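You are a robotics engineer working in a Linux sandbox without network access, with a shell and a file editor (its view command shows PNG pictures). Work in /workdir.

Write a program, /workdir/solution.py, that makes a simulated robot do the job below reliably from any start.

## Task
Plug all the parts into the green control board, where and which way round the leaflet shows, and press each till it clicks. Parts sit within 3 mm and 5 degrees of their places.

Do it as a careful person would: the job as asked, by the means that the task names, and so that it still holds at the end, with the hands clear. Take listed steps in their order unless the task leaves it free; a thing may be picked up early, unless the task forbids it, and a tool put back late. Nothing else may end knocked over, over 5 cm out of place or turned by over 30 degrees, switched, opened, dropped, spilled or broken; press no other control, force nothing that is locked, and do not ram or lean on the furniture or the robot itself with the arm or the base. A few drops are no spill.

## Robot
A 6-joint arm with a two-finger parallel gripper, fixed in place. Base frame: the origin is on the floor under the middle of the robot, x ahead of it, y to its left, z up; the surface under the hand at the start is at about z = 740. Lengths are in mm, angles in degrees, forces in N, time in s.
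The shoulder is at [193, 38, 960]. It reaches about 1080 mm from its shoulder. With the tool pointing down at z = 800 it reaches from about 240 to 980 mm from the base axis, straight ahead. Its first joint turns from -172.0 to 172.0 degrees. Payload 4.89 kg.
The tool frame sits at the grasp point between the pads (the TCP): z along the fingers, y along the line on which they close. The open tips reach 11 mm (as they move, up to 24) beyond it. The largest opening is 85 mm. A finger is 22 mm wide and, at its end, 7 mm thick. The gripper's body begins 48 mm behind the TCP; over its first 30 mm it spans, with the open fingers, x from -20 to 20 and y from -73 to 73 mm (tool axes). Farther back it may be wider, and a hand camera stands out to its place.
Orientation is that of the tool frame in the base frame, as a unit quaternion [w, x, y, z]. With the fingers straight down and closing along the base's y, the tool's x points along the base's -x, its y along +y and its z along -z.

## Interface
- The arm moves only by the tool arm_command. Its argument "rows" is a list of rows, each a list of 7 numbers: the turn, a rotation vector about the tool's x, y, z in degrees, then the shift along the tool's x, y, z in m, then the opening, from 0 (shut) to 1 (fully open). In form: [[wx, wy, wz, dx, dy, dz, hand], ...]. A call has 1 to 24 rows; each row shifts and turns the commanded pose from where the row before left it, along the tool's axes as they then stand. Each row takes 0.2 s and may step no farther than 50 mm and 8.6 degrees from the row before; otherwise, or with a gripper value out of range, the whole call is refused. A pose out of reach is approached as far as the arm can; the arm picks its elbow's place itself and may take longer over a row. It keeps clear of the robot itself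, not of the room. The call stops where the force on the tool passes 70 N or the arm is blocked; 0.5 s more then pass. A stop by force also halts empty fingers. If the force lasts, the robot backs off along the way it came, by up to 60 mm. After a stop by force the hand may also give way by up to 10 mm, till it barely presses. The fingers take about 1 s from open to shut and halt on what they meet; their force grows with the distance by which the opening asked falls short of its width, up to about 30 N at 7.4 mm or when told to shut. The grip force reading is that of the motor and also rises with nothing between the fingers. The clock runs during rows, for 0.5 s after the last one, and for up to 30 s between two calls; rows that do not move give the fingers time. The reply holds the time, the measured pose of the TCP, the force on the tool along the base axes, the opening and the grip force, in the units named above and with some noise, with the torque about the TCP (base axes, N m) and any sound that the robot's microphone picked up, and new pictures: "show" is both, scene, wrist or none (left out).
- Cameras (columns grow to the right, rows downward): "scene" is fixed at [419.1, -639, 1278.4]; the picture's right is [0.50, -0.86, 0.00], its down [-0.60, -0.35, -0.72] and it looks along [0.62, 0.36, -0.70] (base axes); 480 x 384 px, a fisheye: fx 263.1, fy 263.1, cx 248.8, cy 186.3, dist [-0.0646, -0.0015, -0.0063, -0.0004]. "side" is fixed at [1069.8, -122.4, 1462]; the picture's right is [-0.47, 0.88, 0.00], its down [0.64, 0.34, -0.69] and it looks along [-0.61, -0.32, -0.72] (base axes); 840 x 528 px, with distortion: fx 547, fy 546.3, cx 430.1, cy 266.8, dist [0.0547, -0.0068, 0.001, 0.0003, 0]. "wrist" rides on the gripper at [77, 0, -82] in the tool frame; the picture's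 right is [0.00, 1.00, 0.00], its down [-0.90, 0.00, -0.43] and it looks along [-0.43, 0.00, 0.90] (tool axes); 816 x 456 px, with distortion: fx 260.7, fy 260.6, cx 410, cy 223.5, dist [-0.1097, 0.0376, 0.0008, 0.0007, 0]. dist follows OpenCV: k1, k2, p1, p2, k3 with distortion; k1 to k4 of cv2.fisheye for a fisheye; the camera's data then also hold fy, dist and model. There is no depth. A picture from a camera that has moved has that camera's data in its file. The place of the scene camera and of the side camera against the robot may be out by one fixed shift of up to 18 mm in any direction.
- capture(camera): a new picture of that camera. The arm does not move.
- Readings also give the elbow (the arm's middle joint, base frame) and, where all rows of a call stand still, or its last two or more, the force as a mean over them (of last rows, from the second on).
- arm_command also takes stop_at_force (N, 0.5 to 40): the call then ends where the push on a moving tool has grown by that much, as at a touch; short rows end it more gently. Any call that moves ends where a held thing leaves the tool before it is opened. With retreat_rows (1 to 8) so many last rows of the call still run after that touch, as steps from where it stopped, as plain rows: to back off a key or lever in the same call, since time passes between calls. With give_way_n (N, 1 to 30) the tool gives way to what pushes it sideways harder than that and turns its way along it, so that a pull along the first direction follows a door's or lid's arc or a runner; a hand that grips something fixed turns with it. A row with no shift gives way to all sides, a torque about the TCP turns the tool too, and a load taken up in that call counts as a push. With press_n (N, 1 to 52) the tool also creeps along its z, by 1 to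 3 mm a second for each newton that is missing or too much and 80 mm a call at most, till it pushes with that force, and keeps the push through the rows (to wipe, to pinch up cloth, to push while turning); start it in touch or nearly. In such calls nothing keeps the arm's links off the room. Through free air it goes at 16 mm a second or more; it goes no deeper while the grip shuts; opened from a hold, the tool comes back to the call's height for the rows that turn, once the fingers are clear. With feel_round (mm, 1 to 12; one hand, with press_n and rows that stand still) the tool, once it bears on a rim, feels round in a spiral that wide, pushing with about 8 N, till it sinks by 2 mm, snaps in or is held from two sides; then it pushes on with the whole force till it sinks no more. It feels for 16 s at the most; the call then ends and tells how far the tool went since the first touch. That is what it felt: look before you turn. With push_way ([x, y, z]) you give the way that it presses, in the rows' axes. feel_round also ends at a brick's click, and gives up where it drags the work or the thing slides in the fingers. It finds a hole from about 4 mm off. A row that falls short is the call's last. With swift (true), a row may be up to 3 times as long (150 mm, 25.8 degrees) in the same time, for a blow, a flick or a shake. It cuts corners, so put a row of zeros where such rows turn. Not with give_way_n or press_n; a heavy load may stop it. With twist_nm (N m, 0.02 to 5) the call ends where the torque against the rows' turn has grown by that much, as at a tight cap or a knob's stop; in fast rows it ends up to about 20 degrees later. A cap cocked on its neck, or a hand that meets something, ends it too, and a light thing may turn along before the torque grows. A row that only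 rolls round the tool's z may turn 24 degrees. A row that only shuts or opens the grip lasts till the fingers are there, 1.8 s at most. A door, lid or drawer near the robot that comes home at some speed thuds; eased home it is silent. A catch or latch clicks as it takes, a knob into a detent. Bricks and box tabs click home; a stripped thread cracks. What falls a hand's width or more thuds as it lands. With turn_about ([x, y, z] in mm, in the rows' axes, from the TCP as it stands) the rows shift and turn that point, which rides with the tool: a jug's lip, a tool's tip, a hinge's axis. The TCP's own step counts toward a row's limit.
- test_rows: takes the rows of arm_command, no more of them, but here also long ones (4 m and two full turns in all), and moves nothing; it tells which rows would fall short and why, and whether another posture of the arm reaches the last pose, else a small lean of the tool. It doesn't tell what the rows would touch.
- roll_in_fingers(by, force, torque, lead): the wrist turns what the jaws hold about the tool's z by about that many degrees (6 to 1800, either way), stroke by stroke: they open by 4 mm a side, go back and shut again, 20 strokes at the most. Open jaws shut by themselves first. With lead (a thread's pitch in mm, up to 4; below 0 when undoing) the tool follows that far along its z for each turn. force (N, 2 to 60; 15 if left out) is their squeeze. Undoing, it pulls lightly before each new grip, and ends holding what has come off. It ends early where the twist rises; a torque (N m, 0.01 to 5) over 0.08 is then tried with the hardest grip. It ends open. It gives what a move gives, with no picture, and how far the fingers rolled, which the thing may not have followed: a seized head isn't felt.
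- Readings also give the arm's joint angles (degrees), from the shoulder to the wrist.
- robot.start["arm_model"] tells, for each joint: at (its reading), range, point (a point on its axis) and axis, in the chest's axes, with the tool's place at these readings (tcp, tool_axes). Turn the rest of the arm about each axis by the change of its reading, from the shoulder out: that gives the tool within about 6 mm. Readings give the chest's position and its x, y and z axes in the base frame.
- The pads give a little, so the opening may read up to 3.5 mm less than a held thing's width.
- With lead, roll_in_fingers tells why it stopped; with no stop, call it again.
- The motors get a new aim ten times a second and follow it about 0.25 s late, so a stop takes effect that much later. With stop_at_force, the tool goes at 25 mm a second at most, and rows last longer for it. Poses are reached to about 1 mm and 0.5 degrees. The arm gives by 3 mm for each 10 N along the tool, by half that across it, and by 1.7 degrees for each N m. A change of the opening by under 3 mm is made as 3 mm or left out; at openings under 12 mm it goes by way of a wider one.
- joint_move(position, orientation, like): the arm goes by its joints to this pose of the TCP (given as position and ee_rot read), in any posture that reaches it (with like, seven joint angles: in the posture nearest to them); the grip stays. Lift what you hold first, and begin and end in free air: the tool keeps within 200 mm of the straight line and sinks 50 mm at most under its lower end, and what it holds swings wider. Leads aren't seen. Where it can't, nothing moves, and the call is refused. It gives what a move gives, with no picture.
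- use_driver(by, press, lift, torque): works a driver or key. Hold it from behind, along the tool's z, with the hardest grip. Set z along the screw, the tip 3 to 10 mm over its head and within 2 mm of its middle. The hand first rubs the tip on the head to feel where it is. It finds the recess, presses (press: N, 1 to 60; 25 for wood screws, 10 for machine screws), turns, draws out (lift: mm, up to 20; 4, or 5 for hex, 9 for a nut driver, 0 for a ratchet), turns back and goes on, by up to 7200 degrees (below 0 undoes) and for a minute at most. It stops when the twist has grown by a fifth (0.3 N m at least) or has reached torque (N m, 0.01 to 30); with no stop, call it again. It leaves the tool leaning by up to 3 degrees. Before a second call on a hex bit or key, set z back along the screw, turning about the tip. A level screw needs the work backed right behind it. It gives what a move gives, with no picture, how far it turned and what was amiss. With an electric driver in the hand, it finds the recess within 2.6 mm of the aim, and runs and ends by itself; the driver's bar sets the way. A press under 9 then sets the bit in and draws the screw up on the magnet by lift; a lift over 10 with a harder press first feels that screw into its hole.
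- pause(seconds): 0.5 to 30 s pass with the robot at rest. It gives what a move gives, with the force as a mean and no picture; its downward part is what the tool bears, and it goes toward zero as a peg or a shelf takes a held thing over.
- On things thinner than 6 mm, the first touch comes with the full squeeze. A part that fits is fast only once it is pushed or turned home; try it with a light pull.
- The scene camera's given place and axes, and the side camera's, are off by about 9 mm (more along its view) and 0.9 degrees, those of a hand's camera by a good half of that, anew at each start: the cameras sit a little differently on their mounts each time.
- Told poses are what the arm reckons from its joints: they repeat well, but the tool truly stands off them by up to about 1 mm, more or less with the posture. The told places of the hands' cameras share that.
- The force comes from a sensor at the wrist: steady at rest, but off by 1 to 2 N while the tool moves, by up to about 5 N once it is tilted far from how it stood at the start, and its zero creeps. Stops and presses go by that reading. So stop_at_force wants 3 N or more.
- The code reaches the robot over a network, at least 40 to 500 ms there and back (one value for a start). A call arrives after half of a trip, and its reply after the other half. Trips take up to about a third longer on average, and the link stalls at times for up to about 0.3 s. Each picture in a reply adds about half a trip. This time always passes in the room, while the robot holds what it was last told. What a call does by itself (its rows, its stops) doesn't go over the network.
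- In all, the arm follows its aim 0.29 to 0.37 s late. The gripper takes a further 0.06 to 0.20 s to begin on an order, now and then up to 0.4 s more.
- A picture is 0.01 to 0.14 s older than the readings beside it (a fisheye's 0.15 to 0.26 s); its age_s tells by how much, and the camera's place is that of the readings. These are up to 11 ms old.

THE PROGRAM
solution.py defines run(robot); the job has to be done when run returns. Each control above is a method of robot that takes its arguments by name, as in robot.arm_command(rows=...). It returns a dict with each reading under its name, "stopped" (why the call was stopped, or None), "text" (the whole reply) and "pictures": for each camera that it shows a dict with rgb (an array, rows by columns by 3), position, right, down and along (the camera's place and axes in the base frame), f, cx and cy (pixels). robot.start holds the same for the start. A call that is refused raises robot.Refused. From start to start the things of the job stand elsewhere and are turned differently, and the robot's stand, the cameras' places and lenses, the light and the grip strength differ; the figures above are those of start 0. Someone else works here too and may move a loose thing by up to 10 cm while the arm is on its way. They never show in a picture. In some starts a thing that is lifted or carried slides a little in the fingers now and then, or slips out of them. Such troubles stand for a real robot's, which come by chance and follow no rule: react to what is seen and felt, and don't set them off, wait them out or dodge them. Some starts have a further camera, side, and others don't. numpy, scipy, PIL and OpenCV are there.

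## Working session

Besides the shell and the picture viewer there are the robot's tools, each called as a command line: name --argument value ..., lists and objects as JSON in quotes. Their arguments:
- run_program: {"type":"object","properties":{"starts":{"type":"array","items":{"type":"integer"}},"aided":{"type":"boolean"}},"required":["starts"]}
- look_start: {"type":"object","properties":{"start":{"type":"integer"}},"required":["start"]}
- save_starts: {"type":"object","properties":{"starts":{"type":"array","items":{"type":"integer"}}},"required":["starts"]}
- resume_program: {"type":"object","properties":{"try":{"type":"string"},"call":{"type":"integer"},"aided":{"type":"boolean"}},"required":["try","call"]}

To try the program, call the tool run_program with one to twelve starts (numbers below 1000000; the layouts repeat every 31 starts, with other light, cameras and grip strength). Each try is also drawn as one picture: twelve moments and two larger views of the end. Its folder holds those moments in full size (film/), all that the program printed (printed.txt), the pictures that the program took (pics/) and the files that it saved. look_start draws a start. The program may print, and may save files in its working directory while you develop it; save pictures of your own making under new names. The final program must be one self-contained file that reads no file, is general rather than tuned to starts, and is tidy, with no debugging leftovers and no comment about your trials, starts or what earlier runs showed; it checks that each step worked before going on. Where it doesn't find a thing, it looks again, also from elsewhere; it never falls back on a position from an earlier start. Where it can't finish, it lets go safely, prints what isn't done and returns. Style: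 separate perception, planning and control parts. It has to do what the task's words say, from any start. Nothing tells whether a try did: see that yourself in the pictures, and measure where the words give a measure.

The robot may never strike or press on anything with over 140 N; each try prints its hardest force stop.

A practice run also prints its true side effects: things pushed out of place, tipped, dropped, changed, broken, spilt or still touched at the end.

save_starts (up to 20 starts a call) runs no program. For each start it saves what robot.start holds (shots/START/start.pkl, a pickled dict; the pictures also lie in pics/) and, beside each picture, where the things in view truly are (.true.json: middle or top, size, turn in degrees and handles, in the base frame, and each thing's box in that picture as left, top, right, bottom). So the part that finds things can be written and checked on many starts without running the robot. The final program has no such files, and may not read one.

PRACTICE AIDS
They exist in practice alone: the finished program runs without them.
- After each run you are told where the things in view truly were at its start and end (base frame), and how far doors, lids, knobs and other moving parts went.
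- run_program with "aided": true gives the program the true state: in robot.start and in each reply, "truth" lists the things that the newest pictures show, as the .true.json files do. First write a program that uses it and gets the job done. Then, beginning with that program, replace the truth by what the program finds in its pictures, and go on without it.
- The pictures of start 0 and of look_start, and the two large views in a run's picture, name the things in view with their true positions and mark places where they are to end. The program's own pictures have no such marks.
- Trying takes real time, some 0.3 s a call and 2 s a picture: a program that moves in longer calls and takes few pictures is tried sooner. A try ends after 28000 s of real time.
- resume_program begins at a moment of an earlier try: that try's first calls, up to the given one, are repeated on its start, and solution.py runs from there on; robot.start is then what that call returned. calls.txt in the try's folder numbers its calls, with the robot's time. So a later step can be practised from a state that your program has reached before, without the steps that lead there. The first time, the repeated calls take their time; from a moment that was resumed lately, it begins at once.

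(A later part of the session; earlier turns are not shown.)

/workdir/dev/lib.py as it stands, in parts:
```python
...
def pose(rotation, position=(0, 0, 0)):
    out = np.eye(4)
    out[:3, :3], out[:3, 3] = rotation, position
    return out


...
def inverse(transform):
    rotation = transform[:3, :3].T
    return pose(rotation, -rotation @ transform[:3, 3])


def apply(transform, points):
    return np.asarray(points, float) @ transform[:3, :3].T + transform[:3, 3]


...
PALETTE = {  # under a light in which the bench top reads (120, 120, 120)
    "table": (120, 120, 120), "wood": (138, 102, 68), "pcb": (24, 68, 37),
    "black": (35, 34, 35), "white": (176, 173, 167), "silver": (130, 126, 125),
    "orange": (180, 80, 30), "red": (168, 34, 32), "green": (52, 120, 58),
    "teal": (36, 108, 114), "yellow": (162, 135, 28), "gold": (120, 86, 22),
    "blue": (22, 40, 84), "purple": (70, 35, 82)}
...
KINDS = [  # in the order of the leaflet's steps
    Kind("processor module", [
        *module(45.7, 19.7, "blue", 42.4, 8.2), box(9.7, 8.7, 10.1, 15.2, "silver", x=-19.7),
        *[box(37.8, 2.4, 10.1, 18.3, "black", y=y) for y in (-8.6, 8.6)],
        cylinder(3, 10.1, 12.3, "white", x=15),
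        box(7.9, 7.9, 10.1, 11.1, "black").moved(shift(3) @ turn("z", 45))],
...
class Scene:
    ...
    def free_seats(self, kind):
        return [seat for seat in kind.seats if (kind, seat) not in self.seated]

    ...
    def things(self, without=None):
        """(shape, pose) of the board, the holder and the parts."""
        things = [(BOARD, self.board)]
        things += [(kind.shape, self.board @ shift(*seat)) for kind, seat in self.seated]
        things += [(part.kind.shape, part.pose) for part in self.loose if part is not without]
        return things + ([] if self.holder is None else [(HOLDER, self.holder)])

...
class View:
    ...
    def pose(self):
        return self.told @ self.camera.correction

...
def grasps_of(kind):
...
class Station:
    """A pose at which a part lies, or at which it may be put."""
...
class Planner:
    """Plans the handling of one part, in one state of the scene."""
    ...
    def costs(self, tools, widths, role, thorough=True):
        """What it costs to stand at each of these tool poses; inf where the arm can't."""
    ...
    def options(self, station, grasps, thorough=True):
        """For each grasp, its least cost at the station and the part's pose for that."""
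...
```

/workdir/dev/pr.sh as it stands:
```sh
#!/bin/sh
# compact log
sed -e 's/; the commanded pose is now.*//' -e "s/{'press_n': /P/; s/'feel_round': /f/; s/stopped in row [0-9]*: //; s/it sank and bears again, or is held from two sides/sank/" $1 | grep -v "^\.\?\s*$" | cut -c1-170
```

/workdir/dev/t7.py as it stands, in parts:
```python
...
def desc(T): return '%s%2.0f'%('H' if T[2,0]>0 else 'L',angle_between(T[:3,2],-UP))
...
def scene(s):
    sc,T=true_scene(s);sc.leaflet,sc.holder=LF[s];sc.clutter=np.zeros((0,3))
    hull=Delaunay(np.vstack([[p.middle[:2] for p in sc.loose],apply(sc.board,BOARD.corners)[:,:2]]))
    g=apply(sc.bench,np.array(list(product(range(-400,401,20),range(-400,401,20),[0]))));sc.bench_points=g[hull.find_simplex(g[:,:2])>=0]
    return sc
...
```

```bash
cd /workdir; cat /tmp/t7.log; for r in runs/015*; do echo "#### $r"; dev/pr.sh $r/printed.txt | grep -v "TRUE-held\| found \| board \[\| study \| confirm \| touch \|in hand 0.00 \[0. 0. 0.\]\| grip \|inspect" | cut -c1-150; done | head -330
```

```text
0 proc:yH 0>H 0 moto:yH 0>H 0 moto:yH 0>H 0 radi:xL31>H60[bench]yH 0>H 0 rela:xL40>H50 rela:xH45>L45(1.6,1.3,5.2) term:xH60>L30 term:xL40>H50(2.3,1.3,5.3) blad:xH60>L30(2.6,3.7,4.7) disp:xH15>H15 buzz:xH 0>H 0 dist:xH55>L35 spee:xL 0>L 0 83
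1 proc:yL 5>L 5 moto:yH 0>H 0 moto:yL 0>L 0 radi:xL26>H65[bench]yL 0>L 0 rela:xH45>L45 rela:xH55>L35 term:xL50>H40(2.9,1.7,3.4) term:xH60>L30 blad:xH55>L35(2.4,4.5,5.7) disp:xH 0>H 0 buzz:xL 0>L 0 dist:xH38>L45(1.5,2.0,7.3) spee:xL 0>L 0 17
2 proc:yL 0>L 0 moto:yL 0>L 0 moto:yL 0>L 0 radi:xL26>H65[bench]yH 0>H 0 rela:xH55>L35 rela:xH55>L35 term:xH50>L40 term:xL25>H65[bench]yL 0>L 0 blad:xH55>L35(2.4,4.5,5.7) disp:xH 0>H 0 buzz:xL 0>L 0 dist:***FAIL(r=537) spee:xL 0>L 0 63
3 proc:yL 5>L 5 moto:yH 0>H 0 moto:yL 0>L 0 radi:xL26>H65[bench]yL 0>L 0 rela:xH60>L30 rela:xH50>L40(2.2,1.0,4.3) term:xH60>L30 term:xL40>H50(2.4,1.3,5.2) blad:xL 0>L 0[bench]xH65>L25(2.8,3.1,4.1) disp:xL 0>L 0 buzz:xL 0>L 0 dist:xL25>H65[pocket]yL 0>L 0 spee:xL 0>L 0 33
4 proc:yL 0>L 0 moto:yH 0>H 0 moto:yL 0>L 0 radi:xH66>L25(3.0,1.3,4.0) rela:xH45>L45 rela:xH55>L35 term:xH55>L35 term:xL40>H50(2.1,1.3,5.3) blad:xL 0>L 0[bench]xH65>L25(2.9,3.1,4.1) disp:yH 5>H 5 buzz:xL 0>L 0 dist:xL40>H50 spee:xL 0>L 0 20
5 proc:yH 0>H 0 moto:yH 0>H 0 moto:yH 0>H 0 radi:xH 1>L 0[bench]xH65>L25[bench]yH 0>H 0 rela:zL 5>L 5[bench]xH60>L30 rela:xH55>L35 term:xH45>L45(2.0,2.1,5.2) term:xH50>L40(2.2,1.1,4.3) blad:xH55>L35(2.4,4.5,5.7) disp:xH20>H20 buzz:xL10>L10 dist:xH60>L30 spee:xL 0>L 0 45
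6 proc:yL 0>L 0 moto:yH 0>H 0 moto:yH 0>H 0 radi:xH 1>L 0[bench]xH65>L25[bench]yH 0>H 0 rela:xL40>H50 rela:xH50>L40(2.5,1.0,4.3) term:xH60>L30 term:xH65>L25(2.5,2.3,5.0) blad:xL 0>L 0[bench]xH65>L25(3.0,3.1,4.1) disp:yH 5>H 5 buzz:xH 0>H 0 dist:xL30>H60[pocket]yH 0>H 0 spee:xL 0>L 0 40
7 proc:xL10>L10 moto:yH 0>H 0 moto:yL 0>L 0 radi:xL 9>L10[bench]xH65>L25(2.8,1.3,4.3) rela:xH45>L45 rela:xH55>L35 term:zL10>L10[bench]xH61>L30 term:xH55>L35 blad:xH65>L25(2.8,3.1,4.1) disp:xH 0>H 0 buzz:xL 0>L 0 dist:xH45>L45 spee:xL 0>L 0 28
8 proc:yH 0>H 0 moto:yL 0>L 0 moto:yL 0>L 0 radi:xL26>H65[bench]yL10>L10 rela:xH60>L30 rela:xH45>L45(1.4,1.3,5.3) term:xH65>L25 term:xL40>H50(2.2,1.3,5.3) blad:xL45>H45(2.5,5.2,6.6) disp:xL 5>L 5 buzz:xL10>L10 dist:xL45>H45 spee:xL 0>L 0 17
9 proc:yL 0>L 0 moto:yL 0>L 0 moto:yH 0>H 0 radi:xH66>L25(3.1,1.3,4.1) rela:xH35>L55(1.5,1.3,5.1) rela:xH55>L35 term:xH65>L25 term:xH60>L30 blad:xH55>L35(2.3,4.5,5.7) disp:xH 0>H 0 buzz:xL 0>L 0 dist:xL40>H50 spee:xL 0>L 0 12
10 proc:yL15>L15 moto:yH 0>H 0 moto:yH 0>H 0 radi:xH 1>L 0[bench]xH65>L25(2.8,1.8,5.7) rela:xL40>H50 rela:xH45>L45(1.3,1.3,5.2) term:xL 0>H 1[bench]xH66>L25 term:zL20>L20[bench]xH66>L25 blad:xL 0>L 0[bench](2.3,5.8,0.8)xH65>L25(2.8,3.1,4.2) disp:xL 5>L 5 buzz:xL 0>L 0 dist:xH50>L40 spee:xL 0>L 0 49
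11 proc:yH 5>H 5 moto:yH 0>H 0 moto:yH 0>H 0 radi:xL26>H65[bench]yL10>L10 rela:xL40>H50 rela:xH60>L30 term:zL 5>L 5[bench]xH61>L30 term:xL40>H50(2.0,1.3,5.3) blad:xL 0>L 0[bench]xH65>L25(2.8,3.1,4.2) disp:xL15>L15 buzz:xL10>L10 dist:xL30>H60[pocket]yL 0>L 0 spee:xL 0>L 0 31
12 proc:yH 0>H 0 moto:yH 0>H 0 moto:yL 0>L 0 radi:xH 1>L 0[bench]xH65>L25(2.8,1.3,4.1) rela:xL30>H60(1.9,2.4,5.4) rela:xH45>L45(1.6,1.3,5.2) term:xH50>L40 term:xH50>L40(2.2,1.1,4.3) blad:xH45>L45(1.7,5.2,7.3) disp:xH 0>H 0 buzz:xL 0>L 0 dist:xL40>H50 spee:xL 0>L 0 23
13 proc:yH 0>H 0 moto:yH 0>H 0 moto:yH 0>H 0 radi:xH66>L25[bench]yH 0>H 0 rela:xH55>L35 rela:xH60>L30 term:xH55>L35 term:xH55>L35 blad:xL 0>L 0[bench]xH65>L25(2.8,3.1,4.1) disp:xH 0>H 0 buzz:xL10>L10 dist:xH60>L30 spee:xL 0>L 0 26
14 proc:yL10>L10 moto:yH 0>H 0 moto:yH 0>H 0 radi:xL26>H65[bench]yH 5>H 5 rela:xH60>L30 rela:zH 0>H 0[bench]xH60>L30 term:xL15>L14[bench]xH66>L25 term:xH60>L30 blad:xH55>L35(2.4,4.5,5.7) disp:yH35>H35[bench]xH 0>H 0 buzz:xL20>L20 dist:xH60>L30 spee:xL 0>L 0 71
15 proc:xL10>L10 moto:yL 0>L 0 moto:yH 0>H 0 radi:xH 1>L 0[bench]xH65>L25[bench]yL 5>L 5 rela:xL15>L15[bench]xH60>L30 rela:xL35>H55(2.3,1.3,5.3) term:xH45>L45(1.8,2.1,5.2) term:zL 0>L 1[bench]xH66>L25 blad:xH55>L35(2.3,4.5,5.7) disp:xH 0>H 0 buzz:xL10>L10 dist:xH55>L35 spee:xL 0>L 0 61
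16 proc:yH20>H20 moto:yH 0>H 0 moto:yH 0>H 0 radi:xL31>H60[bench]yH 0>H 0 rela:xH60>L30 rela:xH55>L35(2.3,1.4,4.3) term:xH55>L35 term:xH55>L35(2.6,1.1,3.9) blad:xH45>L45(2.0,5.2,7.3) disp:xH 0>H 0 buzz:xL 0>L 0 dist:xH60>L30 spee:xL 0>L 0 16
17 proc:xL10>L10 moto:yL 0>L 0 moto:yH 0>H 0 radi:xH 1>L 0[bench]xH65>L25(2.9,1.3,4.5) rela:xH60>L30 rela:xH50>L40(2.3,1.0,4.3) term:zH15>H15[bench]xH66>L25 term:xH55>L35(2.5,1.1,3.9) blad:xH45>L45(2.2,5.2,7.3) disp:yH 5>H 5 buzz:xL 0>L 0 dist:xH55>L35 spee:xL 0>L 0 25
18 proc:yL20>L20[bench]yH 0>H 0 moto:yH 0>H 0 moto:yH 0>H 0 radi:xL 4>L 5[bench]xH65>L25[bench]yL 5>L 5 rela:xH50>L40 rela:xL45>H45(2.1,1.3,4.5) term:xH55>L35 term:xH50>L40(2.6,1.1,4.3) blad:xH65>L25(2.8,3.1,4.2) disp:xL20>L20 buzz:xL 0>L 0 dist:xL40>H50 spee:xL 0>L 0 30
19 proc:yH 0>H 0 moto:yL 0>L 0 moto:yH 0>H 0 radi:xL26>H65[bench]yL 0>L 0 rela:xL25>H65[bench]yL 0>L 0 rela:zL 0>L 0[bench]xH60>L30 term:xH60>L30 term:xL 5>L 4[bench]xH66>L25 blad:xL 0>L 0[bench]xH65>L25(2.8,3.1,4.1) disp:xH 0>H 0 buzz:xL 0>L 0 dist:xL40>H50 spee:xL 0>L 0 68
20 proc:yL 0>L 0 moto:yL 0>L 0 moto:yL 0>L 0 radi:xH66>L25(2.9,1.3,4.5) rela:xH60>L30 rela:xH55>L35 term:xH55>L35 term:xH60>L30 blad:xH60>L30(2.4,3.7,4.7) disp:xH 5>H 5 buzz:xL 0>L 0 dist:xH60>L30 spee:xL 0>L 0 10
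21 proc:xL30>L30 moto:yH 0>H 0 moto:yH 0>H 0 radi:xH51>L40[bench]yH 0>H 0 rela:xH55>L35 rela:xH45>L45(1.3,1.3,5.3) term:xL50>H40(2.9,1.7,3.4) term:xH50>L40(2.5,1.1,4.3) blad:xL 0>L 0[bench]xH65>L25(2.8,3.1,4.2) disp:xH 0>H 0 buzz:xL 0>L 0 dist:xH50>L40 spee:xL 0>L 0 17
22 proc:yH 0>H 0 moto:yH 0>H 0 moto:yH 0>H 0 radi:xH 1>L 0[bench]xH60>L30(2.4,1.8,5.9) rela:xH50>L40 rela:xL25>H65[bench]yL 0>L 0 term:zL10>L10[bench]xH61>L30 term:xL40>H50(2.0,1.3,5.2) blad:xL 0>L 0[bench]xH60>L30(2.6,3.7,4.7) disp:xL 0>L 0 buzz:xL 0>L 0 dist:xH60>L30 spee:xL 0>L 0 46
23 proc:yH 0>H 0 moto:yH 0>H 0 moto:yH 0>H 0 radi:xH29>H30[bench]xL25>H65[bench]yH10>H10 rela:xH60>L30 rela:xL45>H45(2.1,1.3,4.6) term:xH50>H49[bench]xH66>L25 term:xL 5>L 4[bench]xH66>L25 blad:xH10>H10[bench]xH65>L25(2.8,3.1,4.2) disp:yL25>L25[bench]xH 0>H 0 buzz:xL10>L10 dist:xL30>H60[pocket]yL 0>L 0 spee:xL 0>L 0 51
24 proc:yL 0>L 0 moto:yH 0>H 0 moto:yH 0>H 0 radi:xL26>H65[bench]yH 0>H 0 rela:xH60>L30 rela:xH45>L45(1.8,1.3,5.2) term:xL50>H40(2.9,1.7,3.4) term:xL30>H60[bench]yL 0>L 0 blad:xH65>L25(2.8,3.1,4.2) disp:xL 5>L 5 buzz:xL 0>L 0 dist:xL40>H50 spee:xL 0>L 0 32
25 proc:yL 0>L 0 moto:yL 0>L 0 moto:yH 0>H 0 radi:xL26>H65[bench]yL 0>L 0 rela:xL40>H50 rela:xH60>L30 term:xH60>L30(2.3,2.3,4.1) term:zL 0>L 1[bench]xH61>L30 blad:xH65>L25(2.8,3.1,4.1) disp:xH 5>H 5 buzz:xL 0>L 0 dist:xH60>L30 spee:xL 0>L 0 25
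26 proc:yL 0>L 0 moto:yH 0>H 0 moto:yH 0>H 0 radi:xH 1>L 0[bench]xH65>L25(2.8,1.8,5.7) rela:xH60>L30 rela:xH60>L30 term:xH50>L40 term:xH65>L25 blad:xH45>L45(2.2,5.2,7.3) disp:xL 5>L 5 buzz:xL10>L10 dist:xL45>H45 spee:xL10>L10 20
27 proc:xL15>L15[bench]yL 0>L 0 moto:yH 0>H 0 moto:yL10>L10 radi:xL26>H65[bench]yL 0>L 0 rela:xH60>L30 rela:xH55>L35 term:xH60>L30 term:xH55>L35 blad:xH45>L45(2.0,5.2,7.3) disp:xL25>L25 buzz:xH40>H40 dist:xL25>H65[pocket]yL 0>L 0 spee:xL 0>L 0 17
28 proc:yH 0>H 0 moto:yH 0>H 0 moto:yL 0>L 0 radi:xL36>H55[bench]yH 0>H 0 rela:xH55>L35 rela:xL45>H45(2.1,1.3,4.5) term:xH55>L35 term:xL35>H55(2.0,2.1,7.0) blad:xL45>H45(2.5,5.2,6.6) disp:xH 0>H 0 buzz:xL 0>L 0 dist:xH45>L45 spee:xL10>L10 24
29 proc:yL20>L20 moto:yH 0>H 0 moto:yH 0>H 0 radi:xL36>H55[bench]yH 0>H 0 rela:xH60>L30 rela:xH55>L35 term:xH65>L25 term:xH65>L25 blad:xL45>H45(2.5,5.2,6.7) disp:xH 5>H 5 buzz:xL10>L10 dist:xL30>H60[pocket]yL 0>L 0 spee:xL10>L10 16
30 proc:yL 0>L 0 moto:yL 5>L 5 moto:yL 0>L 0 radi:xL26>H65[bench]yL 0>L 0 rela:xH40>L50 rela:xL35>H55(1.9,1.3,5.5) term:xH43>L40(3.4,1.3,3.1) term:xH65>L25 blad:xL 5>L 5[bench]xH65>L25(2.8,3.1,4.2) disp:yL15>L15 buzz:xL 0>L 0 dist:xH55>L35 spee:xL 0>L 0 29
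#### runs/015_start0
  v8 calibrated 70 [-0.05 -0.36 -0.37 -1.46  1.63  4.19] [ 655.79 -516.88  758.81]
== processor module call 24 t 90.3 loose 13 cpu 45
  v13 plan processor module socket [19.7] [0.43] [0.3] lean 0.00 then 0.00 tips 8.47
  v16 enter [-0.49  0.4   4.57]
   #49 t149.4 P10.0} heard=None went=None F=[-2.8, 2.1, 9.7] w=19.5 :: None
  v16 enter [-0.39  0.38  4.47]
   #50 t158.6 P10.0, f3.0} heard=None went=[-0.8, 0.9, -3.5] F=[1.9, -0.2, 1.0] w=19.5 :: sank
   #51 t160.5 P20.0} heard=snap went=None F=[-3.9, 3.7, 19.3] w=19.5 :: None
  v16 pressed processor module True part in seat frame [ 0.94 -0.06 -0.34  0.35  0.12 -0.62]
== motor driver call 55 t 167.0 loose 12 cpu 54
  v18 plan motor driver socket [17.8] [0.5] [0.26] lean 0.00 then 0.00 tips 7.54
   #82 t217.4 P20.0} heard=snap went=None F=[-3.9, 5.1, 20.9] w=17.5 :: None
  v21 pressed motor driver True part in seat frame [ 0.33 -0.05 -0.32 -0.14  0.01 -0.02]
== motor driver call 86 t 223.7 loose 11 cpu 64
  v23 plan motor driver socket [17.8] [0.5] [0.26] lean 0.00 then 0.00 tips 7.54
   #113 t270.6 P20.0} heard=snap went=None F=[-3.1, 4.1, 18.8] w=16.8 :: None
  v26 pressed motor driver True part in seat frame [-0.19  0.12 -0.17 -0.67 -0.25 -0.39]
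== radio module call 117 t 277.5 loose 10 cpu 68
  v28 plan radio module bench [29.7] [1.56] [2.39] lean 25.00 then 65.00 tips 0.60
  v31 set down bench -0.90
  v33 plan radio module socket [17.8] [0.41] [0.21] lean 0.00 then 0.00 tips 9.30
  v36 enter [-0.19 -0.82  5.1 ]
   #165 t373.0 P10.0} heard=None went=None F=[-2.0, 1.3, 9.4] w=17.5 :: None
  v36 enter [-0.1  -0.84  5.  ]
   #166 t379.9 P10.0, f3.0} heard=None went=[-0.9, -0.3, -3.8] F=[1.6, -0.8, 1.2] w=17.5 :: sank
   #167 t381.8 P20.0} heard=snap went=None F=[-2.4, 3.3, 19.1] w=17.5 :: None
  v36 pressed radio module True part in seat frame [ 0.36  0.32 -0.05  0.51  0.08 -0.4 ]
== relay call 171 t 388.1 loose 9 cpu 85
  v38 plan relay socket [18.8] [1.26] [1.33] lean 40.00 then 50.00 tips 0.60
  v41 enter [0.06 0.47 3.71]
   #196 t438.7 P10.0} heard=None went=None F=[-1.1, 0.5, 8.5] w=18.8 :: None
   #197 t440.7 P20.0} heard=snap went=None F=[-1.2, 0.9, 18.9] w=18.8 :: None
  v41 pressed relay True part in seat frame [ 0.38  0.12  0.27 -0.15  0.27 -0.97]
== relay call 201 t 447.1 loose 8 cpu 94
  v43 plan relay socket [18.79] [1.32] [1.43] lean 45.00 then 45.00 tips 2.51
   #227 t496.3 P20.0} heard=snap went=None F=[-2.5, 1.3, 19.6] w=18.8 :: None
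  v46 pressed relay True part in seat frame [-0.03  0.05 -0.25 -0.02  0.18 -0.62]
== terminal block call 231 t 502.8 loose 7 cpu 97
  v48 plan terminal block socket [20.59] [2.06] [2.73] lean 45.55 then 45.00 tips 1.24
   #258 t562.1 P20.0} heard=snap went=None F=[-3.2, 0.9, 19.3] w=20.8 :: None
  v51 pressed terminal block True part in seat frame [-0.08  0.09 -0.05 -0.16 -0.18 -1.38]
== terminal block call 262 t 568.4 loose 6 cpu 112
  v53 plan terminal block socket [20.59] [2.03] [2.02] lean 60.55 then 30.00 tips 2.64
  v56 enter [ 0.01 -0.02  5.04]
   #290 t615.5 P10.0} heard=None went=None F=[-1.3, 1.3, 9.7] w=20.8 :: None
   #291 t617.4 P20.0} heard=snap went=None F=[-4.1, 2.9, 18.4] w=20.8 :: None
  v56 pressed terminal block True part in seat frame [ 0.08 -0.02 -0.16 -0.    0.23 -0.83]
== blade fuse call 295 t 623.7 loose 5 cpu 115
  v58 plan blade fuse socket [18.8] [3.71] [2.15] lean 60.00 then 30.00 tips 0.60
  v61 enter [0.3  0.26 5.59]
   #320 t673.1 P10.0} heard=None went=None F=[-1.8, 1.6, 9.8] w=18.8 :: None
  v61 enter [-0.04 -0.    4.29]
   #321 t680.7 P10.0, f3.0} heard=None went=[-0.4, -0.5, -1.8] F=[1.1, 0.0, 1.3] w=18.8 :: sank
   #322 t682.6 P20.0} heard=snap went=None F=[-3.3, 2.4, 19.2] w=18.8 :: None
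  v61 pressed blade fuse True part in seat frame [ 0.58  0.86 -0.43 -0.05  0.97 -1.6 ]
== display module call 326 t 688.9 loose 4 cpu 123
  v63 plan display module socket [39.6] [0.35] [0.22] lean 15.00 then 15.00 tips 7.05
  v66 enter [-0.25  0.12  4.3 ]
   #353 t739.9 P10.0} heard=None went=None F=[-1.2, 2.6, 8.3] w=40.0 :: None
  v66 enter [-0.25  0.12  4.3 ]
   #354 t748.6 P10.0, f3.0} heard=None went=[-1.4, 0.5, -3.2] F=[1.2, -0.2, 0.8] w=40.0 :: sank
   #355 t750.6 P20.0} heard=snap went=None F=[-2.8, 5.5, 20.7] w=40.0 :: None
  v66 pressed display module True part in seat frame [ 0.36  1.37 -0.91 -0.34 -0.37 -0.81]
== buzzer call 359 t 756.9 loose 3 cpu 135
  v68 plan buzzer socket [18.72] [1.11] [0.55] lean 0.00 then 0.00 tips 6.94
  v71 enter [-0.07  0.1   3.9 ]
   #386 t804.0 P10.0} heard=snap went=None F=[-2.0, 2.6, 8.5] w=18.8 :: None
  v71 pressed buzzer True part in seat frame [ 0.09  0.    0.29  0.18 -0.28 -0.1 ]
== distance sensor call 389 t 808.9 loose 2 cpu 142
  v73 plan distance sensor socket [44.99] [0.85] [1.53] lean 45.00 then 45.00 tips 1.26
   #414 t855.1 P20.0} heard=snap went=None F=[0.0, 3.5, 21.2] w=44.8 :: None
  v76 pressed distance sensor True part in seat frame [-0.06  0.26 -0.   -0.01  0.71 -0.18]
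== speed knob call 418 t 861.3 loose 1 cpu 148
  v78 plan speed knob socket [19.22] [0.61] [0.3] lean 0.00 then 0.00 tips 1.83
   #444 t911.2 P20.0} heard=snap went=None F=[-2.1, 4.9, 17.1] w=18.8 :: None
  v81 pressed speed knob True part in seat frame [ 0.03  0.23  0.11 -0.51  0.13 -2.73]
  v82 refind [-0.01 -0.06  0.02  0.  ] 10
All the parts are plugged in.
mem MB 437
cpu 157
DONE 13
#### runs/015_start10
  v8 calibrated 63 [ 0.26  0.22 -0.38  0.23 -1.97  0.95] [464.03 672.52 757.91]
== processor module call 23 t 87.2 loose 14 cpu 43
  v12 plan processor module socket [19.69] [0.66] [0.36] lean 15.00 then 15.00 tips 8.19
   #50 t139.7 P20.0} heard=snap went=None F=[-2.8, -3.5, 20.2] w=20.0 :: None
  v15 pressed processor module True part in seat frame [ 0.12 -0.05  0.09 -0.2  -0.18 -0.18]
== motor driver call 54 t 145.9 loose 13 cpu 51
  v17 plan motor driver socket [17.8] [0.5] [0.26] lean 0.00 then 0.00 tips 7.54
  v20 enter [-0.3   0.55  4.51]
   #76 t189.4 P10.0} heard=None went=None F=[-1.5, -2.3, 11.2] w=18.0 :: None
  v20 enter [-0.49  0.49  4.41]
   #77 t196.8 P10.0, f3.0} heard=None went=[-1.1, -0.7, -3.3] F=[-0.1, -0.2, 3.0] w=18.0 :: sank
   #78 t198.8 P20.0} heard=snap went=None F=[-3.9, -3.5, 19.4] w=18.0 :: None
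  v20 pressed motor driver True part in seat frame [ 0.82  2.96 -0.54 -1.17 -0.11 -0.53]
== motor driver call 82 t 204.8 loose 12 cpu 60
  v22 plan motor driver socket [17.8] [0.5] [0.26] lean 0.00 then 0.00 tips 7.54
  v25 enter [-0.21 -0.68  4.62]
   #110 t250.2 P10.0} heard=snap went=None F=[-1.2, -1.9, 10.3] w=18.0 :: None
  v25 pressed motor driver True part in seat frame [-0.07  0.02 -0.1  -0.52 -0.39 -0.28]
== radio module call 113 t 254.8 loose 11 cpu 63
  v27 gone buzzer [317.26 864.9  749.27]
  v27 plan radio module bench [29.7] [0.78] [0.63] lean 0.00 then 0.00 tips 3.43
  v30 set down bench 0.38
  v32 plan radio module socket [29.7] [1.29] [1.4] lean 65.00 then 25.00 tips 0.60
  v35 enter [-0.15 -0.6   4.61]
   #165 t348.4 P10.0} heard=None went=None F=[-1.4, -1.8, 10.9] w=30.0 :: None
  v35 enter [-0.08 -0.47  4.41]
   #166 t354.3 P10.0, f3.0} heard=None went=[-0.1, 0.4, -3.2] F=[0.0, -0.2, 3.4] w=30.0 :: sank
   #167 t356.2 P20.0} heard=snap went=None F=[-3.2, -5.9, 18.9] w=30.0 :: None
  v35 pressed radio module True part in seat frame [ 0.29 -1.37 -0.57  0.21 -0.62 -0.44]
== relay call 171 t 362.2 loose 9 cpu 75
  v37 plan relay socket [18.8] [1.26] [1.33] lean 40.00 then 50.00 tips 0.60
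   #199 t414.7 P20.0} heard=snap went=None F=[-2.6, -6.9, 19.8] w=18.8 :: None
  v40 pressed relay True part in seat frame [-0.1   0.   -0.11  0.04  0.09 -0.59]
== relay call 203 t 420.7 loose 8 cpu 85
  v42 plan relay socket [18.8] [1.04] [0.86] lean 50.00 then 40.00 tips 0.60
   #232 t469.5 P20.0} heard=snap went=None F=[-2.9, -6.2, 21.0] w=18.8 :: None
  v45 pressed relay True part in seat frame [ 0.07  0.2  -0.11 -0.29  0.32 -0.22]
== terminal block call 236 t 475.8 loose 7 cpu 88
  v47 plan terminal block bench [19.75] [0.73] [0.3] lean 20.01 then 20.01 tips 2.75
  v50 set down bench -0.10
  v52 plan terminal block socket [20.6] [1.3] [0.84] lean 65.55 then 25.00 tips 1.01
  v55 enter [ 0.16 -0.22  5.8 ]
   #288 t586.6 P10.0} heard=None went=None F=[-3.9, -1.0, 10.1] w=20.8 :: None
  v55 enter [-0.32 -0.36  5.7 ]
   #289 t593.5 P10.0, f3.0} heard=None went=[-0.2, -0.6, -4.6] F=[-0.1, -1.5, 0.9] w=20.8 :: sank
   #290 t595.4 P20.0} heard=snap went=None F=[-3.3, -6.9, 20.9] w=20.8 :: None
  v55 pressed terminal block True part in seat frame [ 0.99  0.24  1.33 -0.21  0.27 -0.03]
== terminal block call 294 t 601.4 loose 6 cpu 114
  v57 plan terminal block bench [20.6] [0.46] [0.41] lean 0.55 then 0.55 tips 4.92
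  v60 set down bench 0.18
  v62 plan terminal block socket [20.59] [1.8] [1.35] lean 65.55 then 25.00 tips 0.60
   #341 t696.6 P20.0} heard=snap went=None F=[-3.2, -5.6, 19.8] w=20.8 :: None
  v65 pressed terminal block True part in seat frame [ 0.24 -0.32 -0.55  0.29  0.01 -0.45]
== blade fuse call 345 t 702.6 loose 5 cpu 131
  v67 plan blade fuse socket [18.8] [4.57] [2.73] lean 57.31 then 35.00 tips 6.09
  v70 enter [-0.01 -0.8   6.69]
   #371 t750.4 P10.0} heard=None went=None F=[-4.4, -4.2, 8.4] w=18.8 :: None
  v70 enter [-0.23 -0.76  2.99]
   #372 t767.3 P10.0, f3.0} heard=None went=[-3.4, -3.5, 0.5] F=[-9.7, 2.1, 7.4] w=18.8 :: None
  v70 pressed blade fuse False part in seat frame [ 0.26  0.31  3.05  2.83 -3.16  3.68]
  v71 in hand 0.00 [-1.18  0.   -0.92] 0.65020835 down [ 0.57 -0.    0.82]
  v71 enter [-0.37 -0.05  6.02]
   #383 t782.3 P10.0} heard=None went=None F=[-1.9, -3.6, 9.3] w=18.8 :: None
  v71 enter [-0.41 -0.27  5.72]
   #384 t790.4 P10.0, f3.0} heard=None went=[-2.2, -0.5, -2.6] F=[-0.8, -0.3, 0.1] w=18.8 :: sank
   #385 t792.3 P20.0} heard=None went=None F=[-4.8, -3.0, 18.6] w=18.8 :: None
   #386 t794.2 P30.0} heard=None went=None F=[-5.6, -6.2, 29.8] w=19.2 :: None
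   #387 t796.1 P42.0} heard=None went=None F=[-6.7, -8.9, 40.8] w=19.2 :: None
  v71 pressed blade fuse False part in seat frame [-0.42  1.38 -1.18  0.47 -3.26  0.87]
  v72 in hand 0.00 [-1.18  0.   -0.92] 0.5436194 down [0.58 0.   0.82]
  v72 enter [-0.62 -0.43  5.75]
   #398 t812.0 P10.0} heard=None went=None F=[-2.0, -4.1, 10.6] w=18.8 :: None
  v72 enter [-0.76 -0.68  5.35]
   #399 t825.1 P10.0, f3.0} heard=None went=[-6.2, 0.6, -3.3] F=[-1.9, -2.3, 1.0] w=19.2 :: sank
   #400 t827.0 P20.0} heard=None went=None F=[-6.2, -8.5, 20.5] w=19.2 :: None
   #401 t829.0 P30.0} heard=None went=None F=[-7.1, -11.1, 29.9] w=19.2 :: None
   #402 t830.9 P42.0} heard=None went=None F=[-7.8, -13.8, 41.4] w=19.2 :: None
  v72 pressed blade fuse False part in seat frame [ 0.23 -0.75  2.19 -0.2  -6.34  2.44]
blade fuse: the part doesn't go into its socket
  v73 in hand 0.00 [-2.6   0.    0.89] 0.6541632 down [-0.82  0.    0.58]
  v73 set down bench 2.09
  v75 plan blade fuse socket [18.8] [4.54] [2.68] lean 55.83 then 35.00 tips 1.20
  v78 enter [-0.03  0.17  5.72]
   #440 t896.0 P10.0} heard=None went=None F=[-1.5, -3.6, 9.3] w=18.8 :: None
  v78 enter [ 0.15 -0.09  3.22]
   #441 t900.5 P10.0, f3.0} heard=None went=[0.0, 0.1, -0.1] F=[0.1, 0.3, 0.7] w=18.8 :: sank
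   #442 t902.4 P20.0} heard=snap went=None F=[-3.0, -6.9, 19.5] w=18.8 :: None
  v78 pressed blade fuse True part in seat frame [ 0.72  0.67 -1.4   0.08  0.17 -0.8 ]
== display module call 446 t 908.5 loose 4 cpu 147
  v80 plan display module socket [39.6] [0.56] [0.21] lean 5.00 then 5.00 tips 7.95
  v83 enter [-0.12  0.24  4.  ]
   #472 t959.3 P10.0} heard=snap went=None F=[-0.8, -3.5, 10.8] w=40.0 :: None
  v83 pressed display module True part in seat frame [ 0.02 -0.14 -0.21  0.2   0.12 -0.4 ]
== buzzer call 475 t 963.8 loose 3 cpu 159
  v85 plan buzzer socket [18.72] [1.11] [0.55] lean 0.00 then 0.00 tips 6.94
  v88 enter [-0.33  0.53  3.4 ]
   #500 t1006.4 P10.0} heard=snap went=None F=[-3.7, -3.7, 10.3] w=18.4 :: None
  v88 pressed buzzer True part in seat frame [-0.39 -0.07  0.35 -0.21 -0.29 -0.6 ]
== distance sensor call 503 t 1011.0 loose 2 cpu 166
  v90 plan distance sensor socket [44.99] [1.27] [1.53] lean 60.00 then 30.00 tips 3.38
  v93 enter [-0.01 -0.25  6.48]
   #528 t1056.5 P10.0} heard=None went=None F=[1.6, -1.5, 7.9] w=44.8 :: None
  v93 enter [-0.34  0.49  5.88]
   #529 t1062.2 P10.0, f3.0} heard=None went=[0.2, 0.6, -4.4] F=[0.6, -0.3, 2.4] w=44.8 :: sank
   #530 t1064.1 P20.0} heard=snap went=None F=[-3.6, -7.3, 20.9] w=44.8 :: None
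  v93 pressed distance sensor True part in seat frame [-0.22 -0.54  0.54 -0.08  0.55  0.24]
== speed knob call 534 t 1070.1 loose 1 cpu 172
  v95 plan speed knob socket [19.22] [0.61] [0.3] lean 0.00 then 0.00 tips 1.83
  v98 enter [-0.46 -0.19  9.7 ]
   #557 t1113.3 P10.0} heard=None went=None F=[-0.8, -2.8, 10.0] w=18.4 :: None
  v98 enter [-0.24  0.09  9.3 ]
   #558 t1115.8 P10.0, f3.0} heard=None went=[0.0, -0.4, -8.4] F=[0.7, -0.4, 2.3] w=18.4 :: sank
   #559 t1117.7 P20.0} heard=snap went=None F=[-2.4, -4.4, 19.1] w=18.4 :: None
  v98 pressed speed knob True part in seat frame [-0.19  0.67 -0.07 -0.13  0.03 -0.4 ]
  v99 refind [-0.02 -0.03  0.23  0.  ] 10
All the parts are plugged in.
mem MB 467
cpu 182
DONE 13
#### runs/015_start3
  v8 calibrated 68 [ 0.04 -0.12  0.4  -3.6   0.84  4.28] [445.84 640.62 757.93]
== processor module call 22 t 74.0 loose 13 cpu 36
  v14 plan processor module socket [19.69] [0.52] [0.41] lean 5.00 then 5.00 tips 8.82
   #53 t146.3 P20.0} heard=snap went=None F=[-2.8, -3.9, 19.3] w=19.6 :: None
  v17 pressed processor module True part in seat frame [-0.33  0.05 -0.15  0.07 -0.01 -0.2 ]
== motor driver call 57 t 152.3 loose 12 cpu 48
  v19 plan motor driver socket [17.8] [0.5] [0.26] lean 0.00 then 0.00 tips 7.54
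   #84 t199.8 P20.0} heard=snap went=None F=[-3.5, -3.6, 19.4] w=16.8 :: None
  v22 pressed motor driver True part in seat frame [-0.08  0.25 -0.03 -0.54  0.01 -0.48]
== motor driver call 88 t 205.8 loose 11 cpu 57
  v24 plan motor driver socket [17.8] [0.5] [0.26] lean 0.00 then 0.00 tips 7.54
  v27 in hand 0.00 [0.67 0.   0.52] 0.8303469 down [-0.01 -0.    1.  ]
  v27 enter [0.4  0.16 4.99]
   #116 t246.0 P10.0} heard=None went=None F=[0.3, -2.8, 11.4] w=16.8 :: None
   #117 t247.9 P20.0} heard=snap went=None F=[-1.7, -4.9, 19.4] w=16.8 :: None
  v27 pressed motor driver True part in seat frame [-0.08  0.09 -0.13  0.55  0.32  0.6 ]
== radio module call 121 t 253.8 loose 10 cpu 60
  v29 plan radio module bench [29.7] [1.56] [2.39] lean 25.00 then 65.00 tips 0.60
  v32 set down bench 0.19
  v34 plan radio module socket [17.8] [0.41] [0.21] lean 0.00 then 0.00 tips 9.30
  v37 enter [-0.26  0.23  4.72]
   #173 t351.9 P10.0} heard=None went=None F=[-1.8, -2.7, 10.7] w=17.9 :: None
  v37 enter [-0.06  0.23  4.62]
   #174 t359.2 P10.0, f3.0} heard=None went=[-0.5, -1.0, -3.5] F=[0.8, -0.1, 0.2] w=17.6 :: sank
   #175 t361.1 P20.0} heard=snap went=None F=[-2.8, -4.6, 20.5] w=17.6 :: None
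  v37 pressed radio module True part in seat frame [ 0.24  0.36 -0.82  0.43 -0.03 -0.19]
== relay call 179 t 367.1 loose 9 cpu 73
  v39 plan relay socket [18.79] [1.16] [1.01] lean 50.00 then 40.00 tips 0.60
   #208 t423.8 P20.0} heard=snap went=None F=[-1.7, -5.9, 21.0] w=18.9 :: None
  v42 pressed relay True part in seat frame [ 0.28  0.24  0.07 -0.06  0.16 -0.  ]
== relay call 212 t 429.8 loose 8 cpu 83
  v44 plan relay socket [18.8] [0.94] [0.73] lean 55.00 then 35.00 tips 0.60
  v47 enter [-0.11  0.16  3.86]
   #238 t473.2 P10.0} heard=None went=None F=[0.1, -1.1, 10.1] w=18.9 :: None
   #239 t475.1 P20.0} heard=snap went=None F=[-1.9, -3.7, 18.6] w=18.9 :: None
  v47 pressed relay True part in seat frame [ 0.05  0.07 -0.12  0.28 -0.02 -0.33]
== terminal block call 243 t 481.1 loose 7 cpu 85
  v49 plan terminal block socket [20.6] [1.29] [0.99] lean 60.55 then 30.00 tips 1.36
  v52 enter [-0.6 -0.2  5.6]
   #268 t532.9 P10.0} heard=None went=None F=[1.2, -0.2, 3.1] w=21.2 :: None
   #269 t534.8 P20.0} heard=snap went=None F=[-2.7, -3.6, 19.1] w=21.2 :: None
  v52 pressed terminal block True part in seat frame [-0.06  0.19 -0.07 -0.28 -0.23 -0.32]
== terminal block call 273 t 541.0 loose 6 cpu 95
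  v54 plan terminal block socket [20.6] [1.3] [1.47] lean 40.55 then 50.00 tips 0.60
   #301 t597.4 P20.0} heard=snap went=None F=[0.7, -2.2, 20.7] w=20.8 :: None
  v57 pressed terminal block True part in seat frame [ 0.12  0.06 -0.03 -0.02  0.25 -0.31]
== blade fuse call 305 t 603.4 loose 5 cpu 104
  v59 plan blade fuse bench [18.8] [1.18] [0.63] lean 0.00 then 0.00 tips 0.60
  v62 set down bench 0.32
  v64 plan blade fuse socket [18.8] [3.14] [1.66] lean 65.00 then 25.00 tips 0.60
  v67 enter [0.16 0.33 6.67]
   #356 t697.7 P10.0} heard=None went=None F=[0.1, -1.1, 8.5] w=18.9 :: None
  v67 enter [-0.04  0.34  3.27]
   #357 t702.1 P10.0, f3.0} heard=None went=[0.0, -0.2, -0.4] F=[1.9, 1.3, 1.8] w=18.9 :: sank
   #358 t704.0 P20.0} heard=snap went=None F=[-1.8, -3.3, 19.8] w=18.9 :: None
  v67 pressed blade fuse True part in seat frame [ 0.57  0.57 -0.79  0.04  0.51 -1.44]
== display module call 362 t 710.0 loose 4 cpu 116
  v69 plan display module socket [39.6] [0.52] [0.2] lean 0.00 then 0.00 tips 8.50
  v72 enter [-0.02  0.64  4.3 ]
   #388 t758.8 P10.0} heard=None went=None F=[-1.1, -1.8, 9.0] w=40.0 :: None
   #389 t760.7 P20.0} heard=snap went=None F=[-2.7, -3.4, 16.8] w=40.0 :: None
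  v72 pressed display module True part in seat frame [ 0.13 -0.23 -0.23  0.09  0.31 -0.4 ]
== buzzer call 393 t 766.7 loose 3 cpu 127
  v74 plan buzzer socket [18.72] [1.11] [0.55] lean 0.00 then 0.00 tips 6.94
  v77 enter [ 0.08 -0.18  3.4 ]
   #420 t811.2 P10.0} heard=None went=None F=[-1.6, -2.5, 9.2] w=18.9 :: None
   #421 t813.1 P20.0} heard=snap went=None F=[-3.1, -5.8, 20.4] w=18.9 :: None
  v77 pressed buzzer True part in seat frame [ 0.2  -0.23  0.24  0.21 -0.47 -0.4 ]
== distance sensor call 425 t 819.1 loose 2 cpu 134
  v79 plan distance sensor pocket [44.99] [0.78] [1.69] lean 25.00 then 65.00 tips 4.20
  v82 holder [ 0.    0.02 -0.08  0.26 -0.25  0.16]
  v82 set down pocket 0.22
  v84 plan distance sensor socket [13.85] [0.2] [0.11] lean 2.95 then 0.00 tips 16.73
  v87 enter [-1.04 -0.67  6.4 ]
   #483 t917.8 P10.0} heard=None went=None F=[1.6, -2.9, 9.0] w=13.7 :: None
  v87 enter [-0.13  0.12  5.6 ]
   #484 t921.3 P10.0, f3.0} heard=None went=[0.0, -0.8, -4.7] F=[0.7, 0.2, 2.2] w=13.7 :: sank
   #485 t923.2 P20.0} heard=snap went=None F=[-2.6, -2.8, 20.8] w=13.7 :: None
  v87 pressed distance sensor True part in seat frame [ 0.49  0.25 -0.11  0.3   0.54 -0.7 ]
== speed knob call 489 t 929.2 loose 1 cpu 147
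  v89 plan speed knob socket [19.22] [0.61] [0.3] lean 0.00 then 0.00 tips 1.83
   #518 t978.8 P20.0} heard=snap went=None F=[-3.7, -4.7, 21.5] w=18.5 :: None
  v92 pressed speed knob True part in seat frame [-0.08 -0.25  0.07 -0.1  -0.07 -0.29]
  v93 refind [ 0.02  0.1  -0.01  0.  ] 10
All the parts are plugged in.
mem MB 440
cpu 158
DONE 13
#### runs/015_start5
  v8 calibrated 62 [ -0.32   0.03  -0.38  -6.62   3.3  -14.75] [ 690.17 -534.74  758.06]
== processor module call 35 t 117.2 loose 14 cpu 44
  v18 plan processor module socket [19.7] [0.43] [0.3] lean 0.00 then 0.00 tips 8.47
  v21 enter [-0.17  0.38  3.06]
   #53 t165.2 P10.0} heard=None went=None F=[-0.4, -0.4, 10.9] w=19.6 :: None
  v21 enter [-0.07  0.58  2.86]
   #54 t171.4 P10.0, f3.0} heard=None went=[-1.0, 1.0, 0.4] F=[-0.8, 0.2, 1.3] w=19.6 :: sank
   #55 t173.4 P20.0} heard=snap went=None F=[-4.7, 3.9, 20.2] w=19.6 :: None
  v21 pressed processor module True part in seat frame [ 0.58  1.   -0.23 -0.06  0.09  1.63]
== motor driver call 59 t 180.1 loose 13 cpu 52
  v23 plan motor driver socket [17.8] [0.5] [0.26] lean 0.00 then 0.00 tips 7.54
   #85 t233.8 P20.0} heard=snap went=None F=[-3.8, 4.0, 19.6] w=16.7 :: None
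  v26 pressed motor driver True part in seat frame [ 0.    0.11 -0.06  0.09  0.3  -0.53]
== motor driver call 89 t 240.3 loose 12 cpu 61
  v28 plan motor driver socket [17.8] [0.5] [0.26] lean 0.00 then 0.00 tips 7.54
  v31 enter [ 0.2  -0.09  3.69]
   #112 t281.5 P10.0} heard=None went=None F=[-2.0, 1.4, 8.5] w=16.7 :: None
   #113 t283.5 P20.0} heard=snap went=None F=[-4.2, 5.0, 18.6] w=16.7 :: None
  v31 pressed motor driver True part in seat frame [ 0.23  0.11 -0.02  0.44  0.23 -0.6 ]
== radio module call 117 t 290.4 loose 11 cpu 65
  v33 plan radio module bench [29.7] [0.78] [0.63] lean 0.00 then 0.00 tips 3.43
  v36 set down bench -0.11
  v38 plan radio module bench [29.7] [1.28] [1.08] lean 65.00 then 25.00 tips 2.36
  v41 set down bench -1.12
  v43 plan radio module socket [17.8] [0.41] [0.21] lean 0.00 then 0.00 tips 9.30
  v46 enter [-0.27  0.05  4.59]
   #194 t452.5 P10.0} heard=None went=None F=[2.0, 0.1, 10.4] w=17.6 :: None
   #195 t454.5 P20.0} heard=snap went=None F=[-0.2, 2.5, 20.4] w=17.6 :: None
  v46 pressed radio module True part in seat frame [ 0.    0.32  0.11 -1.06  0.06 -0.41]
== relay call 199 t 461.5 loose 9 cpu 93
  v48 plan relay bench [22.3] [0.4] [0.2] lean 0.00 then 0.00 tips 4.90
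  v51 set down bench 0.07
  v53 plan relay socket [18.8] [0.99] [0.72] lean 60.00 then 30.00 tips 0.60
  v56 enter [-0.12  0.24  4.56]
   #248 t569.9 P10.0} heard=None went=None F=[-2.4, 1.4, 11.1] w=18.7 :: None
  v56 enter [-0.02  0.14  4.36]
   #249 t578.6 P10.0, f3.0} heard=None went=[-0.3, 2.3, -4.4] F=[-0.6, -0.8, 1.0] w=18.7 :: sank
   #250 t580.6 P20.0} heard=snap went=None F=[-3.5, 3.1, 19.6] w=18.7 :: None
```

View /workdir/runs/015_start10/film.png

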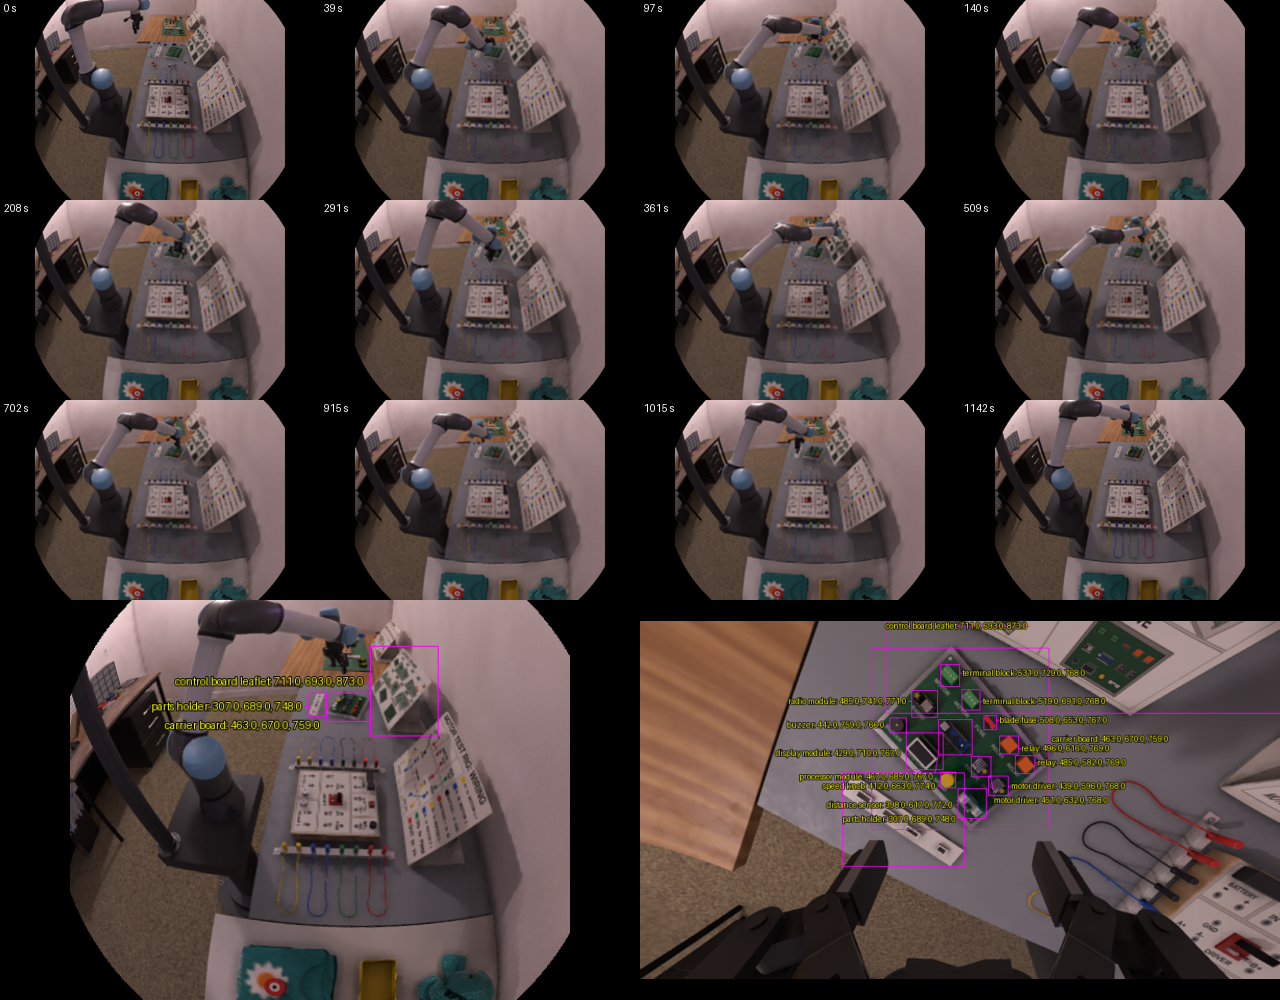

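```bash
cd /workdir && cat > /tmp/a.py <<'EOF'
import sys;sys.path.insert(0,'/workdir/dev')
from t7 import *
print(glob.glob('runs/*_start2'))
for s in (2,):
    sc=scene(s)
    k=KN['distance sensor'];part=[p for p in sc.loose if p.kind is k][0]
    print(inverse(sc.holder)@part.pose)
    print(apply(inverse(sc.holder)@part.pose,k.shape.corners).min(0),apply(inverse(sc.holder)@part.pose,k.shape.corners).max(0))
    for kk in KINDS:
        if kk is k: break
        for p in [p for p in sc.loose if p.kind is kk]: sc.loose.remove(p); sc.seated.append((kk,sc.free_seats(kk)[0]))
    P=Planner(K,sc,k,part);g=grasps_of(k)
    c,_=P.options(Station(part.pose,'source'),g);ok=np.isfinite(c);print(ok.sum(),len(g.widths))
    print(Counter(np.abs(g.tools[:,:3,1]).argmax(1)))
    for i in np.flatnonzero(ok)[::max(1,ok.sum()//12)]: print('xyz'[np.abs(g.tools[i][:3,1]).argmax()],desc(part.pose@g.tools[i]),g.costs[i],c[i])
    print([ (r[2,:3],t) for r,t in k.rests])
    im=np.full((500,900,3),120,np.uint8)
    for shape,at in sc.things():
        for so in shape.solids:
            q=apply(inverse(sc.holder)@at,so.corners)[:,:2]*3+(450,250)
            cv2.polylines(im,[cv2.convexHull(np.int32(q))],True,PALETTE[so.colour],1)
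    cv2.imwrite('pics/m.png',im[::-1,:,::-1])
EOF
python3 /tmp/a.py
```

```text
['runs/010_start2']
[[ 0.81 -0.1   0.58 81.87]
 [ 0.59  0.14 -0.8  33.17]
 [ 0.    0.98  0.17  2.06]
 [ 0.    0.    0.    1.  ]]
[67.89 -2.09 -3.  ] [116.08  40.59  13.78]
0 15670
Counter({np.int64(1): 8620, np.int64(0): 7050})
[(array([ 0., -1.,  0.]), np.float64(54.86172781305948)), (array([ 0.,  1., -0.]), np.float64(40.4063438186289)), (array([ 0.  ,  0.17, -0.99]), np.float64(29.995441031929722)), (array([ 0.99,  0.12, -0.  ]), np.float64(7.5051638926790085)), (array([-0.99,  0.12, -0.  ]), np.float64(7.505163892604081)), (array([0., 0., 1.]), np.float64(6.541720323690531))]
```

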